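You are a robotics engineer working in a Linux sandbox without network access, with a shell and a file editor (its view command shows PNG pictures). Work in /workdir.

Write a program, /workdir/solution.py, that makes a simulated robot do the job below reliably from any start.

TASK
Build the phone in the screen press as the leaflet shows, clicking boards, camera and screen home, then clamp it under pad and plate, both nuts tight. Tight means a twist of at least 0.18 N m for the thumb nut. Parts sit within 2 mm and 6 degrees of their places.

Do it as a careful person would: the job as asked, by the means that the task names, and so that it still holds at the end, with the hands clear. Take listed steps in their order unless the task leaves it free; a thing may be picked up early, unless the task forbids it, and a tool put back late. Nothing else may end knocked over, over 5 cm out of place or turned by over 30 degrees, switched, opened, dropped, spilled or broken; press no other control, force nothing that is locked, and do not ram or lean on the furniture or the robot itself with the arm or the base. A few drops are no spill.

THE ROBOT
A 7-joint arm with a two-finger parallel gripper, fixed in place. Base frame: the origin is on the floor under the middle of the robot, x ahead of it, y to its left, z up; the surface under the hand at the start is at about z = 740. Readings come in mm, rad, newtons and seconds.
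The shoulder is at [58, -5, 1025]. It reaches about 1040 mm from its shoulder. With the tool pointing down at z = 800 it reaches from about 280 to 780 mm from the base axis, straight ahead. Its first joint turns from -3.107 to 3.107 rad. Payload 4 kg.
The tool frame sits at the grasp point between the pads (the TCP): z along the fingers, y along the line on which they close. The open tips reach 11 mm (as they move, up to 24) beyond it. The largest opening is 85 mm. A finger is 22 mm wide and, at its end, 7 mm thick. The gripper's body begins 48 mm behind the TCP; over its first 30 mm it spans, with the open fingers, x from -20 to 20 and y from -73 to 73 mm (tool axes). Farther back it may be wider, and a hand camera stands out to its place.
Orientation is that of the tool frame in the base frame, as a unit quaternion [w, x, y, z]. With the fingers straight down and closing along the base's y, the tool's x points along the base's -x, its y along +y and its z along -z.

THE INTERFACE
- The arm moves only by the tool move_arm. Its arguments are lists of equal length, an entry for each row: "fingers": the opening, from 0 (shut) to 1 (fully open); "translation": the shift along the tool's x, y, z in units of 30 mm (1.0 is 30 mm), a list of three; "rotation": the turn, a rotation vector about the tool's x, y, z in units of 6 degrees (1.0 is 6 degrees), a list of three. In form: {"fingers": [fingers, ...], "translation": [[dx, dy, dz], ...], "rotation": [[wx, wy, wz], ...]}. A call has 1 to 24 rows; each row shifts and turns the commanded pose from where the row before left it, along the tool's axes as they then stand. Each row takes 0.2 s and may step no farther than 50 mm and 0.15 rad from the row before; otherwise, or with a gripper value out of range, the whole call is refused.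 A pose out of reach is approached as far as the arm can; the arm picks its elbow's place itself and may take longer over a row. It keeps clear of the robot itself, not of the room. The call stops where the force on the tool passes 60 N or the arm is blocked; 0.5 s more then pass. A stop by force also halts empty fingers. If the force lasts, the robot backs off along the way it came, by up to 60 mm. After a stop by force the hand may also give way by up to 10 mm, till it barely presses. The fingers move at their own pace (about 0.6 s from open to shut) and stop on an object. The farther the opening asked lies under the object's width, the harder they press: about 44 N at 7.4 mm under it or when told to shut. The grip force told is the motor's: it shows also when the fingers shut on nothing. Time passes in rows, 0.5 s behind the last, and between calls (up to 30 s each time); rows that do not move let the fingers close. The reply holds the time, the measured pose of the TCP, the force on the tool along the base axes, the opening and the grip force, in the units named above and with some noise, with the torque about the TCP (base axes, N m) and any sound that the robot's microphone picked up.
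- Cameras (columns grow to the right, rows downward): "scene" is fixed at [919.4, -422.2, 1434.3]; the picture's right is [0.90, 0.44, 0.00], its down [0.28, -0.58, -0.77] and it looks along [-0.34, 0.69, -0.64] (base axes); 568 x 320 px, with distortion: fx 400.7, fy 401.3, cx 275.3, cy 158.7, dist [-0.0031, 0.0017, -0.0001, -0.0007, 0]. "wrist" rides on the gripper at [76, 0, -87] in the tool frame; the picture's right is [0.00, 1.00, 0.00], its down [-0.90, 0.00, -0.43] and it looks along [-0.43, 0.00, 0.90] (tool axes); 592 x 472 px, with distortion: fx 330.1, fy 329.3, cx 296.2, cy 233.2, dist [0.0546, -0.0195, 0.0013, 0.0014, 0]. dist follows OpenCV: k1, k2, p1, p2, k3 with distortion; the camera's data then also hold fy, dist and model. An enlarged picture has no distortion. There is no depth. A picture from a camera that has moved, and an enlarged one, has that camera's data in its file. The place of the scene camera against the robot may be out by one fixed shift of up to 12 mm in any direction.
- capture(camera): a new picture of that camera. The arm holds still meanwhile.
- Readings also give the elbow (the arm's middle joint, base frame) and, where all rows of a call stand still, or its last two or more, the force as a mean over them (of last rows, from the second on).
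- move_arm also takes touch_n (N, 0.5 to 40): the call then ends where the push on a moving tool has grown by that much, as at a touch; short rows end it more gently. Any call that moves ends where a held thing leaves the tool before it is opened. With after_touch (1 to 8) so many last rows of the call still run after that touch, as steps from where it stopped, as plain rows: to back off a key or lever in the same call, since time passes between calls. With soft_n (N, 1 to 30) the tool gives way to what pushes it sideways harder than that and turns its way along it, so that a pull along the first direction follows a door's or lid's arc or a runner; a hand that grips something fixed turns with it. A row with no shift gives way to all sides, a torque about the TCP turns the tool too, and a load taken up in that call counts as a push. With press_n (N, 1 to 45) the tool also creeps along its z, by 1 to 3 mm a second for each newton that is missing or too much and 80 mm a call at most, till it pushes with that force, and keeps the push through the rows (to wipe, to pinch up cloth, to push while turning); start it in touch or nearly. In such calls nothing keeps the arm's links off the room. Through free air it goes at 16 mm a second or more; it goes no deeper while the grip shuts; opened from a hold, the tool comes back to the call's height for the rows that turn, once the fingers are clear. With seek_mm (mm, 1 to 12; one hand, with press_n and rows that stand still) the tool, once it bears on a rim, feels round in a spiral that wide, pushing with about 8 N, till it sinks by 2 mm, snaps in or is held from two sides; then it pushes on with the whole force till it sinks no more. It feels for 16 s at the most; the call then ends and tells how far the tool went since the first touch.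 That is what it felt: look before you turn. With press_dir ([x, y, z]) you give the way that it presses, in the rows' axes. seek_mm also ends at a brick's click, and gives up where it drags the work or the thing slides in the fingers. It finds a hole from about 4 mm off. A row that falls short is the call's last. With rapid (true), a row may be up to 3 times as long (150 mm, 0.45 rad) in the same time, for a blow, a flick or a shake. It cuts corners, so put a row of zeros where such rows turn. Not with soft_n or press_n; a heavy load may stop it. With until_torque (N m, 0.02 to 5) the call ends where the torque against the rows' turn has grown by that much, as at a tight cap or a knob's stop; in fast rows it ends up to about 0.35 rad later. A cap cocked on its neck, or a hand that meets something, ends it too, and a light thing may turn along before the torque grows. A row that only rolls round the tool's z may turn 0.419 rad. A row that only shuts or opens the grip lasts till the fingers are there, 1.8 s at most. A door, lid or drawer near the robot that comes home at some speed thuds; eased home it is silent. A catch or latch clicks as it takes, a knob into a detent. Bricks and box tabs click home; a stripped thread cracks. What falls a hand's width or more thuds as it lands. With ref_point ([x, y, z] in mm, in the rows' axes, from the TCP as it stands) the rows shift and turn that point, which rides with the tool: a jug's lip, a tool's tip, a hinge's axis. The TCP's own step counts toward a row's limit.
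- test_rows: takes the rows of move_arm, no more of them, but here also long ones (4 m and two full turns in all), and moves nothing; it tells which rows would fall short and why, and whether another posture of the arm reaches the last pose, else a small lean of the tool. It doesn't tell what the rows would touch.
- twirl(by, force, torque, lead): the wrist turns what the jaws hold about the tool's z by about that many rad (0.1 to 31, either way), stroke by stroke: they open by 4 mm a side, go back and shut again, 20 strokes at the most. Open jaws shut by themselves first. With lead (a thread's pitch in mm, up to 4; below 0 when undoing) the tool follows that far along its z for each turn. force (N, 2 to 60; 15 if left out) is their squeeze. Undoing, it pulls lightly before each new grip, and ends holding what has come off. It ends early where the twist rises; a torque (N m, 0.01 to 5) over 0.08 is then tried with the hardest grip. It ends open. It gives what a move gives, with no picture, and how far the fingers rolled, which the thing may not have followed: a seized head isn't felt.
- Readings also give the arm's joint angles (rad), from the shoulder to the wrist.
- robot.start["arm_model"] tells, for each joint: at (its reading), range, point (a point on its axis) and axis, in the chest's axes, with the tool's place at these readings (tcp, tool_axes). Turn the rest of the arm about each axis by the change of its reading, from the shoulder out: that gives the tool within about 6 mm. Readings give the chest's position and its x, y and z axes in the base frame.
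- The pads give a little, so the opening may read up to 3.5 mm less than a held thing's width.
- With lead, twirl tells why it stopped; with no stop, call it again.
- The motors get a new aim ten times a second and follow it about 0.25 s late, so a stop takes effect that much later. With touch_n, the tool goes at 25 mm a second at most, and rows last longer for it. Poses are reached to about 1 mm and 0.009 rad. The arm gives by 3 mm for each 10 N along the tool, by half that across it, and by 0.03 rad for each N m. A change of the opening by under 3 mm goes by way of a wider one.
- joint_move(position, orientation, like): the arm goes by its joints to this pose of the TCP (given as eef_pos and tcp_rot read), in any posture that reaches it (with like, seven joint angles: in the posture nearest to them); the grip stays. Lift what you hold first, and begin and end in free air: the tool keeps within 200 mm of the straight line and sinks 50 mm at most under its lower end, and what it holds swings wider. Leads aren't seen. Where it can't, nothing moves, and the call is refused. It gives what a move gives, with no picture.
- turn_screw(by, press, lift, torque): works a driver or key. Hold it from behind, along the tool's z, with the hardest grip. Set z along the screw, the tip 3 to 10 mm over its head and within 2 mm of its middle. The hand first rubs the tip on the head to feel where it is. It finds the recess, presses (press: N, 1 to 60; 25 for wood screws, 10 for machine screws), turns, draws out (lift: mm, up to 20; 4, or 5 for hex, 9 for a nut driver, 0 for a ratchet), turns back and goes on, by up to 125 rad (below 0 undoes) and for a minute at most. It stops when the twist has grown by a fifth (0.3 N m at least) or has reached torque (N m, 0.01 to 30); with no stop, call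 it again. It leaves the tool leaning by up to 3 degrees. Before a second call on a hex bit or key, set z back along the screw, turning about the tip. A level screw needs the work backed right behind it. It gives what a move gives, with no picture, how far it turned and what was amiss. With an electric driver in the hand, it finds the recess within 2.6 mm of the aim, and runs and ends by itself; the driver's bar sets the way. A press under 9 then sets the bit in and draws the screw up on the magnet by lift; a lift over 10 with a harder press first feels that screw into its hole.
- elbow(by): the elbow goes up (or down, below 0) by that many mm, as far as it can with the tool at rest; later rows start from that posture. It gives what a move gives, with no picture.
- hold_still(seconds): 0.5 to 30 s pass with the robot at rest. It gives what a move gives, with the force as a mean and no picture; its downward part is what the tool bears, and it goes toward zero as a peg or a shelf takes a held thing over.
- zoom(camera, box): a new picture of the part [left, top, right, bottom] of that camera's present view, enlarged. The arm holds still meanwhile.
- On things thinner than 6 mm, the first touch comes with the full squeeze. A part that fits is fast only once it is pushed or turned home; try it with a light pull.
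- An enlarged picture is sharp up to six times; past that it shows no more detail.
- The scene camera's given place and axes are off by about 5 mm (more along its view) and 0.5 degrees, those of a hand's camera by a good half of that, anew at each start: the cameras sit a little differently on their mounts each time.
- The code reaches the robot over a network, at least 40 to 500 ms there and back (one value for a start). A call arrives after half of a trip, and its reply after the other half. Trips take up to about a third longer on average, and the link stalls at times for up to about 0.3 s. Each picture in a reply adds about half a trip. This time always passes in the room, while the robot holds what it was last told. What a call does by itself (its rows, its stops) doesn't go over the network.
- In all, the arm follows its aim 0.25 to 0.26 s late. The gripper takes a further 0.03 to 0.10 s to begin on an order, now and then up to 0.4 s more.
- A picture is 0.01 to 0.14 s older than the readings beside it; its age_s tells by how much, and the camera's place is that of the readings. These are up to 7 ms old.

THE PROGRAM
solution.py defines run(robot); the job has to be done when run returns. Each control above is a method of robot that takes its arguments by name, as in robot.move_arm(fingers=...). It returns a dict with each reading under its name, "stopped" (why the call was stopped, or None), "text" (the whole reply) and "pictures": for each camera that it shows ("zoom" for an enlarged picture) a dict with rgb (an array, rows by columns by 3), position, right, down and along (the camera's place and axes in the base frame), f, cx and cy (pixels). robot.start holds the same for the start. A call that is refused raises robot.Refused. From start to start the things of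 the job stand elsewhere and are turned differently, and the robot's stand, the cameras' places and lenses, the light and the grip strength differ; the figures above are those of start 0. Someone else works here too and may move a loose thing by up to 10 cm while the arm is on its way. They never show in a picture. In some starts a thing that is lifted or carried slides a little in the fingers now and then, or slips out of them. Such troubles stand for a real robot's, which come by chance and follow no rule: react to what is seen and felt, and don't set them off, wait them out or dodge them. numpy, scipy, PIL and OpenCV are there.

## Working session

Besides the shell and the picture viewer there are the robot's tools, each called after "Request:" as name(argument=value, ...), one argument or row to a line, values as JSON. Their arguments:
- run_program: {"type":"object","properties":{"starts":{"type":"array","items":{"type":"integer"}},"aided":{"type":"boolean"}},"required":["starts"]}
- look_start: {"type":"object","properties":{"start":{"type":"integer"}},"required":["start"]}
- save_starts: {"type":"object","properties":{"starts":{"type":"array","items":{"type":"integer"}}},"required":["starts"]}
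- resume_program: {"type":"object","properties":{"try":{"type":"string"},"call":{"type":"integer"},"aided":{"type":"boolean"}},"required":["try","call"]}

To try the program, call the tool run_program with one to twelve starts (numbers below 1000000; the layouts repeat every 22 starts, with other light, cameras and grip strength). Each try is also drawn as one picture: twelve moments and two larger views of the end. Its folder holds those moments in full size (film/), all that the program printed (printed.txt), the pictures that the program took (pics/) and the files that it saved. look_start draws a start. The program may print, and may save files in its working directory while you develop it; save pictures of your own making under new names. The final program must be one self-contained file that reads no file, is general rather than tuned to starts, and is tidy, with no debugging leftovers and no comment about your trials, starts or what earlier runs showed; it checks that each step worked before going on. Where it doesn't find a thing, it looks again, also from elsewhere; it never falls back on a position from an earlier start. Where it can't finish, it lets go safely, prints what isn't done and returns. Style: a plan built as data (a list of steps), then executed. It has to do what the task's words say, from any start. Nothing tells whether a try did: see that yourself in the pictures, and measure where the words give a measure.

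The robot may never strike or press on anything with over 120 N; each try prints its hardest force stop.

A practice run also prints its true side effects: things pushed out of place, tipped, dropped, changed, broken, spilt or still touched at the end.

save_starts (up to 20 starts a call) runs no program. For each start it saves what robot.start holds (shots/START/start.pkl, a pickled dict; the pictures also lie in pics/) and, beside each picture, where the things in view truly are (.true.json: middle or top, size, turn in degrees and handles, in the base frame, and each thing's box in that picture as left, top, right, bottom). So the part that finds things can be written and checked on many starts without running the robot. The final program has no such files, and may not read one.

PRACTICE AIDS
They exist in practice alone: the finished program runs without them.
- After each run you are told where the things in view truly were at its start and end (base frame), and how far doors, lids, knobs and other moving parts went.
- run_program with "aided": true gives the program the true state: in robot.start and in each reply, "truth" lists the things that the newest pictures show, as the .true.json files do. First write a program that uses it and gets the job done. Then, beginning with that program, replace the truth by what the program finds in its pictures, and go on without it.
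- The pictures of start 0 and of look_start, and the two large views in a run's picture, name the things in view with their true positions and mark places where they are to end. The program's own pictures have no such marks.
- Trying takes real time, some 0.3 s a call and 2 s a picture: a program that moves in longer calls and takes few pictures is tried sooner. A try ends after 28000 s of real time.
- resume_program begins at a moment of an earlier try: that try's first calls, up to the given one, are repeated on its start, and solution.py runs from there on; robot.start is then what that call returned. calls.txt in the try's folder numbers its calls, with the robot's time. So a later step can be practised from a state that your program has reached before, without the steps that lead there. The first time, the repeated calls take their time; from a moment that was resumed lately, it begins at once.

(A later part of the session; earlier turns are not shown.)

```bash
cd /workdir && ls && wc -l src/*.py && cat src/70_hands.py
```

```text
base_explore.py
build.sh
cal0.py
cases.pkl
corr0.npy
dev_base.py
dev_collect.py
dev_exp.py
dev_survey.py
dev_tail.py
ed.py
fits.pkl
lay.py
montage.py
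o1.py
o2.py
o3.py
o4.py
offl.py
offlib.py
pics
runs
shots
show.sh
solution.py
src
src_v1
src_v2
start0
sum.sh
t1.py
t10.py
t11.py
t12.py
t13.py
t14.py
t15.py
t2.py
t3.py
t4.py
t5.py
t6.py
t7.py
t8.py
t9.py
t_cal.py
t_fake.py
t_look.py
t_mv.py
t_pad.py
t_show.py
v
x_pop.py
x_tight.py
   147 src/10_geometry.py
   285 src/20_arm.py
   273 src/30_models.py
   390 src/40_vision.py
   152 src/50_bench.py
   213 src/60_finder.py
   301 src/70_hands.py
   360 src/80_job.py
  2121 total
# --------------------------------------------------------------------- hands

SQUEEZE = 7.0
SPREAD = 8.0
NUT_WAIST = 11.0


@dataclass
class Grip:
    """A way to hold a thing: its pose in the tool frame and its width between the pads.

    `rest` is the way up in which it is set down when it is only being moved. With
    `play`, the thing may prove that much wider; `skew` is the angle by which the
    closing fingers swing it round first.
    """
    hold: np.ndarray
    width: float
    rest: np.ndarray
    cost: float = 0.0
    play: float = 0.0
    skew: float = 0.0

    def tool(self, pose):
        return pose @ inverse(self.hold)

    def swung(self, pose):
        pivot = carry(self.tool(pose), Z * tip_depth(self.width))
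        return shift(*pivot) @ turn(Z, self.skew) @ shift(*-pivot) @ pose

    def skewed(self, skew):
        angle = math.radians(abs(skew))
        return replace(self, skew=skew, play=self.width * (1 / math.cos(angle) - 1) + 2 * PAD_HALF_WIDTH * math.tan(angle))

    @property
    def opening(self):
        return min(self.width + self.play + SPREAD, FULL_GAP)


def flat_grips(model, depths, leans=(0,)):
    """Grips across a flat thing, with the fingertips that far down its sides, the best first."""
    grips = []
    for quarter, lean, (rank, depth) in itertools.product(range(4), leans, enumerate(depths)):
        length, width = model.size[quarter % 2], model.size[(quarter + 1) % 2]
        angle = math.radians(lean)
        low_corner = PAD_HALF_WIDTH * math.cos(angle) * np.clip(lean / 25, -0.8, 0.8)
        height = model.size[2] - depth + PAD_HALF_WIDTH * abs(math.sin(angle))
        shifts = (0, 4.3, -4.3) if length < 30 else length * np.array([0, 0.15, -0.15, 0.3, -0.3])
        for along in shifts if width + SPREAD < FULL_GAP else ():
            tool = (shift(z=height) @ pointing_down(90 * quarter) @ shift(x=along + low_corner) @ turn(Y, lean)
                    @ shift(z=-tip_depth(width)))
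            grips.append(Grip(inverse(tool), width, np.eye(4), rank + abs(lean) / 10 + 6 * abs(along) / length))
    return sorted(grips, key=lambda grip: grip.cost)


def nut_grip(nut, spin_angle, lean, past=3.5):
    """A grip across the nut's head, with the fingertips `past` its middle."""
    width = nut.size[0]
    tool = shift(z=NUT_WAIST) @ pointing_down(spin_angle) @ turn(Y, lean) @ shift(z=past - tip_depth(width))
    return Grip(inverse(tool), width, np.eye(4))


def resting(model, pose):
    """That way up, standing on the origin."""
    return shift(*-flat(model.middle(pose))) @ shift(z=-carry(pose, model.hull())[:, 2].min()) @ pose


def righting_grips(nut, pose):
    """Grips of a nut that lies that way, those first that set it down most nearly upright."""
    grips = []
    for spin_angle, lean in itertools.product(range(0, 360, 12), range(-180, 180, 8)):
        grip = nut_grip(nut, spin_angle, lean, 4.5)
        tool = grip.tool(pose)
        slant, sideways = tilt_of(tool @ FLIP), abs(math.degrees(math.asin(tool[2, 1])))
        if slant > 52 or sideways > 26:
            continue
        for last in {float(np.clip(lean, -most + 8, most)) for most in (54, 46, 38)}:
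            cost = max(abs(lean - last) - 10, 0) / 5 + (slant + abs(last)) / 30 + sideways / 6
            grips.append(replace(grip, rest=resting(nut, pointing_down(0) @ turn(Y, last) @ grip.hold), cost=cost))
    return sorted(grips, key=lambda grip: grip.cost)


def snatching_grips(nut, pose):
    """Grips that take a nut from any side, just as it lies."""
    grips, hull = [], carry(pose, nut.hull())
    for heading, lean, past in itertools.product(range(0, 360, 15), (0, 15, 25, 35, 45), (6, 3)):
        across = carry(turn(Z, -heading), hull)[:, 1]
        width = np.ptp(across)
        waist = carry(pose, Z * NUT_WAIST)
        off_centre = (across.min() + across.max()) / 2 - carry(turn(Z, -heading), waist)[1]
        tool = (shift(*waist) @ pointing_down(heading) @ shift(y=off_centre) @ turn(Y, lean)
                @ shift(z=past - tip_depth(width)))
        grips.append(Grip(inverse(tool) @ pose, nut.size[2], resting(nut, pose), lean / 10 - past / 3, width - nut.size[2]))
    return sorted(grips, key=lambda grip: grip.cost)


def outline_of(model, pose, border=6.0):
    half = model.size[:2] / 2 + border
    return carry(pose, corners((-half[0], half[0]), (-half[1], half[1]), (0, model.size[2])))


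class Hands:
    """Picks things up and puts them down."""

    def __init__(self, arm, bench, eyes):
        self.arm, self.bench, self.eyes = arm, bench, eyes
        self.held = self.grip = None

    def room(self, grip, pose, relief, opening):
        """How far the hand stays above everything while it shuts on or lets go of a thing there."""
        tool = grip.tool(pose)
        if not self.arm.reaches(tool):
            return -math.inf
        hands = [hand_points(gap) for gap in spaced(grip.width, opening, 9)]
        return min(relief.clearance(carry(tool, points), margins + 1.2) for points, margins in hands)

    def can_pick(self, thing, grip, relief):
        return self.room(grip, grip.swung(thing.pose), relief, grip.opening) > 0.3

    def pick(self, thing, grip):
        arm = self.arm
        tool = grip.tool(grip.swung(thing.pose))
        upward = unit(Z - tool[:3, 1] * tool[2, 1])
        arm.set_gap(grip.opening)
        arm.travel(shift(*(12 * upward)) @ tool, self.bench.relief(), headroom=4)
        view = self.eyes.snap(outline_of(thing.model, thing.pose))
        pose, quality = fit_level(thing.model, thing.pose, [view], 2.0)
        note('  pick', thing.name, 'q', quality, 'moved', difference(thing.pose, pose)[:3], 'skew', grip.skew, 'slant', tilt_of(tool @ FLIP), 'cost', grip.cost)
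        if quality > 0.2:
            thing.pose, thing.doubted = pose, False
        elif not thing.doubted:
            thing.doubted = True
            raise Trouble(f"the {thing.name} is no longer where it was seen")
        tool = grip.tool(grip.swung(thing.pose))
        if arm.line(shift(*(0.8 * upward)) @ tool, touch_n=4)["stopped"]:
            raise Trouble(f"the fingers met something beside the {thing.name}")
        arm.settle(tool, across=0.9, upright=0.3)
        arm.set_gap(grip.width - SQUEEZE)
        change = difference(grip.hold, inverse(arm.pose) @ grip.swung(thing.pose)) * (1, 0, 1, 0, 1, 0)
        self.held, thing.fitted, thing.grounded = thing, False, False
        self.grip = Grip(nudged(grip.hold, change), np.clip(arm.gap, grip.width, grip.width + grip.play), grip.rest)
        note('   closed', arm.gap, arm.grip, change[:3], arm.force)
        self.check_grip()
        if arm.rise(8, touch_n=7)["stopped"] and self.holds():
            self.let_go()
            raise Trouble(f"the {thing.name} is caught on something")
        self.check_grip()

    def holds(self):
        return self.held is not None and abs(self.arm.gap - self.grip.width) < 2.5 and self.arm.grip > 5

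    def check_grip(self):
        if not self.holds():
            raise Trouble(f"the {self.held.name} is not in the fingers")
        self.held.pose = self.lie()

    def lie(self):
        """The present pose of the held thing."""
        return self.arm.pose @ self.grip.hold

    def bring(self, target, height):
        """Carry the held thing to a point above the target."""
        thing = self.held
        try:
            self.arm.travel(shift(z=height) @ self.grip.tool(target), self.bench.relief(thing),
                            carry(self.grip.hold, thing.model.hull()), headroom=4)
        finally:
            thing.pose = self.lie()
        self.check_grip()

    def gauge(self):
        """See how the held thing really sits in the fingers."""
        thing = self.held
        view = self.eyes.snap(outline_of(thing.model, thing.pose, 9))
        slides = [shift(*(self.arm.pose[:3, 0] * along)) @ thing.pose for along in (0, 3, -3, 6, -6)]
        results = [fit(thing.model, start, [view], 2.0, 0.2, 2.0) for start in slides]
        pose, quality = max(results, key=lambda result: result[1] - 0.1 * (result is not results[0]))
        note('   gauge q', quality, difference(self.grip.hold, inverse(self.arm.pose) @ pose) * (1, 1, 1, 57, 57, 57), against_truth(thing, pose))
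        if quality > 0.2:
            thing.pose, self.grip.hold = pose, inverse(self.arm.pose) @ pose

    def let_go(self):
        self.held.pose = self.lie()
        self.arm.set_gap(self.grip.width + 5)
        self.held = self.grip = None
        self.arm.back_off(12)

    def resting_place(self, thing, grip, spots, relief):
        """A pose on one of the spots in which a thing held that way can be let go, or None."""
        round_thing = isinstance(thing.model, Nut)
        for spot in spots:
            rests = [spot @ turn(Z, angle) @ grip.rest for angle in range(0, 360, 30 if round_thing else 180)]
            for rest in sorted(rests, key=lambda pose: angle_between(pose, thing.pose)):
                if self.room(grip, rest, relief, grip.width + 5) > (-1.5 if round_thing else -0.5):
                    return rest
        return None

    def set_down(self, rest):
        self.bring(rest, 9)
        self.arm.touch_down(16)
        self.let_go()

    def relocate(self, thing, grips):
        """Move the thing to a free place with the first grip that will do; tells whether one did."""
        relief, spots = self.bench.relief(thing), self.bench.free_spots(thing)
        for grip in grips:
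            if self.can_pick(thing, grip, relief) and (rest := self.resting_place(thing, grip, spots, relief)) is not None:
                note('  aside', thing.name, 'to', desc(inverse(self.bench.board) @ rest))
                self.pick(thing, grip)
                self.set_down(rest)
                thing.pose = level_pose(flat(thing.middle) + Z * spots[0][2, 3], yaw_of(rest))
                return True
        return False

    def drag_free(self, thing, grips):
        """Slide a thing a little way off from what it lies against; tells whether that was worth trying."""
        arm, relief = self.arm, self.bench.relief(thing)
        for distance, angle in itertools.product((5, 8, 11, 14), range(0, 360, 45)):
            way = carry(turn(Z, yaw_of(thing.pose) + angle), X)
            moved = replace(thing, pose=shift(*(way * distance)) @ thing.pose)
            if (relief.clearance(carry(moved.pose, thing.model.hull()), -1) > -0.6
                    and any(self.can_pick(moved, grip, relief) for grip in grips)):
                note('  drag', thing.name, distance, angle)
                self.touch(thing.pose @ shift(z=thing.model.size[2]), 4)
                arm.line(shift(*(way * (distance + 3))) @ arm.aim, step=3, rest=1)
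                arm.back_off(15)
                thing.pose = moved.pose
                return True
        return False

    def move_aside(self, thing):
        """Put a thing in a free place, level and easy to reach; a nut is turned toward upright."""
        model = thing.model
        if isinstance(model, Nut):
            return self.relocate(thing, righting_grips(model, thing.pose) + snatching_grips(model, thing.pose))
        depths = (model.size[2] - 1.3, 3.0, 2.5)
        grips = flat_grips(model, depths, (0, 15, -15, 25, -25, 35, 45))
        return (self.relocate(thing, grips) or self.drag_free(thing, flat_grips(model, depths[1:2]))
                or self.relocate(thing, (grip.skewed(skew) for skew in (12, -12, 22, -22, 32, -32) for grip in grips)))

    def lower(self, target, start, slack):
        """Lower the held thing onto the target, feeling round for its seat; tells whether it got there."""
        arm = self.arm
        tool = self.grip.tool(target)
        arm.settle(shift(z=start) @ tool, across=0.25, upright=0.8)
        self.check_grip()
        arm.touch_down(start + 3)
        note('   down', carry(inverse(target), place_of(self.lie())), 'slack', slack, arm.force)
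        for radius in (1.1, 1.8):
            if self.lie()[2, 3] - target[2, 3] < slack:
                break
            middle = shift(z=arm.pose[2, 3] - 2 - tool[2, 3]) @ tool
            ring = [shift(*carry(turn(Z, angle), radius * X)) @ middle for angle in range(0, 420, 30)]
            arm.follow([middle, *ring, middle])
            note('   ring', carry(inverse(target), place_of(self.lie())), arm.force)
        return self.lie()[2, 3] - target[2, 3] < slack

    def align(self, target):
        """Lift the held thing just clear of what it was lowered on, and bring it exactly over the target."""
        height = self.lie()[2, 3] - target[2, 3] + 0.7
        self.arm.settle(shift(z=height) @ self.grip.tool(target), across=0.25)
        note('   align', carry(inverse(target), place_of(self.lie())), self.arm.force)

    def touch(self, spot, force):
        """Set the shut fingers on a spot with that force; gives the force reading in free air."""
        arm = self.arm
        arm.set_gap(0)
        tools = [shift(*(place_of(spot) + Z * tip_depth(0))) @ pointing_down(yaw_of(spot) + 90 * k) for k in range(4)]
        tool = min(tools, key=lambda pose: angle_between(pose, arm.aim) + 999 * (not arm.reaches(pose)))
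        arm.travel(shift(z=7) @ tool, self.bench.relief(), headroom=3)
        rest_force = arm.rest_force()
        if not arm.touch_down(12):
            raise Trouble("the fingers felt nothing where they were to push")
        arm.bear(force, rest_force)
        return rest_force

    def feel_height(self, spot):
        """How far above a spot the surface is."""
        heights = []
        for _ in range(2):
            self.touch(spot, 3)
            heights.append(self.arm.tip()[2] - spot[2, 3])
            self.arm.back_off(8)
        return float(np.mean(heights))

    def push(self, spot, force):
        """Push on a spot, rubbing if it stands proud; gives how far above it the fingers came to rest."""
        arm = self.arm
        rest_force = self.touch(spot, 3)
        note('   touch', arm.tip() - place_of(spot), arm.force, arm.snaps)
        if arm.tip()[2] - spot[2, 3] > 0.9:
            middle = arm.aim
            for way in (X, Y):
                arm.follow([shift(*(spot[:3, :3] @ way * reach)) @ middle for reach in (1, 2, 3, 1, -1, -3, -1, 0)])
                note('   rub', arm.tip() - place_of(spot), arm.force, arm.snaps)
        arm.bear(force, rest_force)
        height = arm.tip()[2] - spot[2, 3]
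        note('   push', arm.tip() - place_of(spot), arm.force, arm.snaps)
        arm.back_off(8)
        return height
```

```bash
cd /workdir && cat src/80_job.py
```

```text
# ------------------------------------------------------------------ the plan

@dataclass(frozen=True)
class Step:
    """One step of the leaflet.

    `place` is where the thing belongs on the thing named by `on`, `depths` how
    far down its sides it may be gripped, `start` the height from which it is
    lowered by feel, and `pushes` the spots on it that are then pushed.
    """
    action: str
    thing: str = None
    on: str = "housing"
    place: tuple = None
    depths: tuple = (2.95,)
    start: float = 4.5
    slack: float = 1.85
    pushes: tuple = ((0, 0, PART_HEIGHT),)
    clicks: bool = False

    def __str__(self):
        return self.action.replace("_", " ") + (f" ({self.thing})" if self.thing else "")


SCREEN_TOP = PRESS_TOP + 10.1
PLATE_TOP = SCREEN_TOP + 16
NUT_ON_STUD = STUD_TOP - 1.6
NUT_OPENING = 38.0
TIGHT, MOST_TWIST = 0.27, 0.5
IN_PLACE = 1.3

PLAN = [
    Step("get_bearings"),
    Step("seat", "housing", "press", (0, 0, PRESS_TOP), depths=(3.6,), start=6, slack=1.0, pushes=((-8, 0, FLOOR),)),
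    Step("seat", "main board", place=(41.85, -8.15, FLOOR), clicks=True),
    Step("seat", "card reader", place=(32.65, 20.4, FLOOR)),
    Step("seat", "camera", place=(51.4, 20.4, FLOOR), clicks=True),
    Step("seat", "charging board", place=(-49.75, 1.85, FLOOR), clicks=True),
    Step("seat", "motor", place=(-49.75, 21.1, FLOOR)),
    Step("seat", "speaker", place=(-49.75, -19.45, FLOOR)),
    Step("seat", "battery", place=(-8.05, 0, FLOOR)),
    Step("seat", "screen", place=(0, 0, RIM_TOP), depths=(3.4,), pushes=((-40, 0, 4.8), (40, 0, 4.8)), clicks=True),
    Step("seat", "pad", "press", (0, 0, SCREEN_TOP), depths=(5.5, 4.5), slack=1.5, pushes=()),
    Step("seat", "plate", "press", (0, 0, SCREEN_TOP + 8), depths=(6,), start=18, slack=1.5, pushes=()),
    Step("run_down", "nut 1", "press", (-STUD_X, 0, NUT_ON_STUD), start=4, slack=0.8),
    Step("run_down", "nut 2", "press", (STUD_X, 0, NUT_ON_STUD), start=4, slack=0.8),
    Step("tighten"),
]

# The order of the first looks: what may lie on top of other things comes before them.
THINGS = ["battery", "main board", "housing", "screen", "plate", "charging board", "camera", "card reader",
          "motor", "speaker", "pad", "nut 1", "nut 2"]
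TRIES = 10


class Job:
    """Carries out the steps, and raises Trouble for one that did not work."""

    def __init__(self, robot):
        self.arm, self.bench = Arm(robot), Bench(THINGS)
        self.eyes = Eyes(robot, self.arm, self.bench)
        self.finder = Finder(robot, self.arm, self.bench, self.eyes)
        self.hands = Hands(self.arm, self.bench, self.eyes)
        self.things = self.bench.things
        self.done = set()
        self.clicked = set()

    def get_bearings(self, step):
        self.finder.get_bearings()

    def places(self, step):
        """The poses in which the thing is in its place."""
        model = self.things[step.thing].model
        period = 30 if isinstance(model, Nut) else 180 if model.symmetric else 360
        return [self.things[step.on].pose @ shift(*step.place) @ turn(Z, angle) for angle in range(0, 360, period)]

    def nearest_place(self, step, pose):
        return min(self.places(step), key=lambda place: angle_between(place, pose))

    def near_place(self, step, pose, across, upright):
        miss = difference(self.nearest_place(step, pose), pose)
        return np.linalg.norm(miss[:2]) < across and abs(miss[2]) < upright and abs(math.degrees(miss[5])) < 3 * across

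    def direct_way(self, step):
        """The best grip that both picks the thing up and puts it in place: grip, pose and lack of finger room."""
        thing, hands = self.things[step.thing], self.hands
        if isinstance(thing.model, Nut):
            grips = [nut_grip(thing.model, angle, 0) for angle in range(0, 360, 30)] if thing.grounded else []
        elif step.on == "press":
            grips = flat_grips(thing.model, step.depths, (0, 15, -15)) if tilt_of(thing.pose) < 12 else []
        else:
            grips = flat_grips(thing.model, step.depths) if thing.grounded else []
        relief, ways = self.bench.relief(thing), []
        for grip in [grip for grip in grips if hands.can_pick(thing, grip, relief)][:12]:
            for place in self.places(step):
                lack = max(-hands.room(grip, place, relief, grip.width + 5), 0)
                if lack < 3:
                    wrist = abs(self.arm.posture(grip.tool(place))[6])
                    ways.append((grip.cost + 3 * lack + angle_between(thing.pose, place) / 200 + wrist / 4,
                                 grip, place, lack))
        return min(ways, key=lambda way: way[0])[1:] if ways else None

    def clear_away(self, thing, depth=0):
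        """Take a thing out of the way or out of an awkward place, and before it whatever hinders that."""
        for other in self.bench.lying_on(thing):
            if not other.fitted and depth < 3:
                self.finder.find(other)
                self.clear_away(other, depth + 1)
        if not self.hands.move_aside(thing):
            neighbours = [other for other in self.bench.known(thing) if not other.fitted
                          and np.linalg.norm(other.middle - thing.middle) < thing.model.radius + other.model.radius + 25]
            if depth > 1 or not neighbours:
                raise Trouble(f"there is no way to grip the {thing.name}")
            other = min(neighbours, key=lambda other: np.linalg.norm(other.middle - thing.middle) + other.model.radius)
            self.finder.find(other)
            self.clear_away(other, depth + 1)
        self.finder.find(thing)

    def fetch(self, step):
        """Pick the thing up and hold it over its place; gives that place and the lack of finger room there."""
        thing = self.things[step.thing]
        for _ in range(6):
            if on_top := [other for other in self.bench.lying_on(thing) if not other.fitted]:
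                self.finder.find(on_top[0])
                if on_top[0] in self.bench.lying_on(thing):
                    self.clear_away(on_top[0], 1)
                self.finder.find(thing)
            elif way := self.direct_way(step):
                break
            else:
                self.clear_away(thing)
        else:
            raise Trouble(f"the {thing.name} does not come to lie in a way that suits")
        grip, place, lack = way
        self.hands.pick(thing, grip)
        self.hands.bring(place, step.start + 4.5)
        self.hands.gauge()
        base = self.things[step.on]
        view = self.eyes.snap(outline_of(base.model, base.pose))
        view = view.without([thing] + [other for other in self.bench.higher(base, base.pose) if other.fitted])
        pose, quality = fit_level(base.model, base.pose, [view], 2.5)
        note('   base', base.name, 'q', quality, difference(base.pose, pose)[[0, 1, 5]] * (1, 1, 57), 'lack', lack)
        if base is self.bench.press and quality < 0.12:
            raise Trouble("the press is no longer where it was seen")
        if base is not self.bench.press and quality > 0.4:
            place, base.pose = pose @ inverse(base.pose) @ place, pose
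        return place, lack

    def seat(self, step):
        """Lay the thing in its place and push it home."""
        thing, arm = self.things[step.thing], self.arm
        snaps = arm.snaps
        try:
            if thing not in self.clicked:
                self.finder.find(thing)
                if not self.near_place(step, thing.pose, IN_PLACE, 1.0):
                    place, lack = self.fetch(step)
                    if self.hands.lower(place, step.start, max(step.slack, 0.6 + lack)) and not step.pushes:
                        self.hands.align(place)
                    self.hands.let_go()
            place = self.nearest_place(step, thing.pose)
            for force in (8, 18, 30):
                heights = [self.hands.push(place @ shift(*spot), force) for spot in step.pushes]
                if any(abs(height) > 2.0 for height in heights):
                    self.clicked.discard(thing)
                    raise Trouble(f"the {thing.name} does not lie flat in its place")
                silent = step.clicks and arm.snaps == snaps and thing not in self.clicked
                if not silent and all(height < 0.9 for height in heights):
                    break
            else:
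                raise Trouble(f"the {thing.name} does not go home")
        finally:
            if arm.snaps > snaps:
                self.clicked.add(thing)
        thing.pose, thing.fitted = place, True
        self.check_assembly(step)

    def still_in_place(self, step, views):
        thing = self.things[step.thing]
        on_top = [other for other in self.bench.lying_on(thing) if other.fitted]
        if any(other.model.radius > 0.8 * thing.model.radius for other in on_top):
            return True
        pose, quality = fit_level(thing.model, thing.pose, [view.without(on_top) for view in views], 2.5)
        note('   check', thing.name, 'q', quality, (inverse(self.nearest_place(step, pose)) @ pose)[:2, 3]) if step not in self.done or quality < 0.3 else None
        if quality > 0.22 and self.near_place(step, pose, IN_PLACE, 1.0):
            thing.pose = pose
            return True
        return bool(on_top) or thing in self.clicked or any(
            self.finder.inspect(thing, pose, 5, aside) and self.near_place(step, thing.pose, IN_PLACE, 1.5)
            for aside in (0, 60))

    def check_assembly(self, latest):
        """Look at all that shows in the press; a step whose thing is out of place has to be done again."""
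        views = self.finder.review()
        for step in PLAN:
            if step.action == "seat" and (step in self.done or step is latest) and not self.still_in_place(step, views):
                self.things[step.thing].fitted = False
                self.done.discard(step)
        if not self.things[latest.thing].fitted:
            raise Trouble(f"the {latest.thing} is not in its place")

    def height_on_stud(self, step):
        """How high the nut is seen above the plate."""
        nut, press = self.things[step.thing], self.bench.press
        views = self.eyes.look(nut.middle, 24)
        starts = [press.pose @ shift(step.place[0], 0, z) for z in np.arange(PLATE_TOP, STUD_TOP + 1, 2)]
        pose, quality = best_of(fit(nut.model, start, views, 1.5, 5, 3) for start in starts)
        x, y, z = carry(inverse(press.pose), place_of(pose))
        note('   nut on stud q', quality, np.array([x, y, z - PLATE_TOP]), tilt_of(pose), against_truth(nut, pose))
        if quality < SURE or math.hypot(x - step.place[0], y) > 3 or tilt_of(pose) > 8:
            raise Trouble(f"the {nut.name} is not on its stud")
        nut.pose = level_pose(place_of(pose), yaw_of(press.pose))
        return z - PLATE_TOP

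    def reach_for(self, nut, yaw):
        """Set the open fingers round a nut that is on its stud."""
        arm, tool = self.arm, nut_grip(nut.model, yaw, 0).tool(nut.pose)
        arm.set_gap(NUT_OPENING)
        arm.travel(shift(z=14) @ tool, self.bench.relief(), headroom=4)
        if arm.line(tool, touch_n=5)["stopped"]:
            raise Trouble(f"the fingers met something beside the {nut.name}")
        arm.settle(tool)

    def spin_down(self, nut, depth):
        """Turn the nut that much farther down its thread, or until it resists."""
        if not self.hands.held:
            self.reach_for(nut, -90)
        self.hands.held = self.hands.grip = None
        if self.arm.twirl(2 * math.pi * depth / THREAD_PITCH):
            nut.pose = shift(z=-depth) @ nut.pose
        self.arm.set_gap(NUT_OPENING)
        self.arm.rise(20)

    def run_down(self, step):
        """Start the nut on its stud and turn it down, but not yet onto the plate."""
        nut, press = self.things[step.thing], self.bench.press
        self.finder.find(nut)
        miss = place_of(nut.pose) - carry(press.pose, step.place)
        if np.linalg.norm(flat(miss)) > 4 or miss[2] > -1.0 or tilt_of(nut.pose) > 15:
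            place, _ = self.fetch(step)
            if not self.hands.lower(place, step.start, step.slack):
                raise Trouble(f"the {nut.name} does not settle on its stud")
            nut.pose = level_pose(place_of(self.hands.lie()), yaw_of(press.pose))
            self.spin_down(nut, 2.5)
        for _ in range(4):
            height = self.height_on_stud(step)
            if height < 2.7:
                nut.fitted = True
                return
            self.spin_down(nut, height - 1.9)
        raise Trouble(f"the {nut.name} does not go down its stud")

    def feel_nuts(self, nuts):
        """How high the nuts are above the plate, by touch."""
        for nut in nuts:
            nut.pose = shift(z=self.hands.feel_height(nut.pose @ shift(z=nut.model.size[2]))) @ nut.pose
        heights = [nut.pose[2, 3] - self.bench.press.pose[2, 3] - PLATE_TOP for nut in nuts]
        note('   nut heights', np.array(heights))
        return heights

    def level_nuts(self, nuts):
        """Bring both nuts to one height, just clear of the plate, so that they will not tilt it."""
        for _ in range(4):
            heights = self.feel_nuts(nuts)
            level = np.clip(min(heights), 0.0, 0.2)
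            if max(heights) < level + 0.25:
                return
            for nut, height in zip(nuts, heights):
                if height > level + 0.1:
                    self.spin_down(nut, height - level)

    def wring(self, nut):
        """Turn the nut a little with the hardest grip; tells whether it held fast against a twist that is tight."""
        arm = self.arm
        self.reach_for(nut, -45)
        arm.set_gap(0)
        if abs(arm.gap - nut.model.size[0]) > 3.5:
            raise Trouble(f"the {nut.name} is not between the fingers")
        twist, forced = arm.wring(MOST_TWIST)
        arm.set_gap(NUT_OPENING)
        arm.rise(20)
        return twist > MOST_TWIST or (twist > TIGHT and forced > 0.9)

    def tighten(self, step):
        """Tighten the nuts by turns, until each has held fast twice running."""
        nuts = [self.things[other.thing] for other in PLAN if other.action == "run_down"]
        self.finder.review()
        self.level_nuts(nuts)
        held = dict.fromkeys(nuts, 0)
        for _ in range(16):
            for nut in [nut for nut in nuts if held[nut] < 2]:
                held[nut] = held[nut] + 1 if self.wring(nut) else 0
                if held[nut]:
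                    self.finder.review()
        if min(held.values()) < 2 or max(self.feel_nuts(nuts)) > 0.5:
            raise Trouble("the nuts do not come tight on the plate")
        if self.arm.snaps - self.arm.pops < len(self.clicked):
            self.hands.push(self.bench.press.pose @ shift(z=PLATE_TOP), 30)
        if self.arm.snaps - self.arm.pops < len(self.clicked):
            raise Trouble("a part has come unclipped under the plate")

    def free_hand(self):
        """Put down what is still held, and rise clear."""
        arm, hands = self.arm, self.hands
        thing = hands.held
        arm.aim = arm.pose
        if hands.holds():
            arm.rise(6)
            rest = hands.resting_place(thing, hands.grip, self.bench.free_spots(thing), self.bench.relief(thing))
            if rest is None:
                arm.touch_down(80)
                hands.let_go()
            else:
                hands.set_down(rest)
        elif arm.grip > 5 and arm.gap > 3:
            arm.touch_down(80)
            arm.set_gap(arm.gap + 10)
        if hands.held:
            ground = self.bench.relief(thing).heights(thing.middle[None])[0]
            thing.pose = level_pose((*thing.middle[:2], ground), yaw_of(thing.pose))
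            hands.held = hands.grip = None
        arm.rise(15)

    @staticmethod
    def attempt(title, action, *arguments):
        """Tells whether the action went through."""
        try:
            action(*arguments)
        except Exception as error:
            print(f"{title}: {error}")
            note(traceback.format_exc()[-350:]) if not isinstance(error, Trouble) else None
            return False
        return True

    def recover(self):
        """After a mishap: get the hand free, and see whether the press still stands where it did."""
        any(self.attempt("letting go", self.free_hand) for _ in range(3))
        if PLAN[0] in self.done:
            self.attempt("looking at the press", self.finder.review)

    def withdraw(self):
        self.free_hand()
        if self.bench.leaflet is not None:
            self.arm.open_clear(self.bench.relief())
            self.arm.travel(self.bench.board @ shift(0, -90, 230) @ pointing_down(-90), self.bench.relief())


def run(robot):
    job = Job(robot)
    tries = dict.fromkeys(PLAN, TRIES)
    while (step := next((step for step in PLAN if step not in job.done), None)) and tries[step]:
        tries[step] -= 1
        note('==', step, clock())
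        if job.attempt(step, getattr(job, step.action), step):
            job.done.add(step)
        else:
            job.recover()
    job.attempt("withdrawing", job.withdraw)
    left = [str(step) for step in PLAN if step not in job.done]
    print("Not done: " + ", ".join(left) if left else "The phone is built and clamped.")
```

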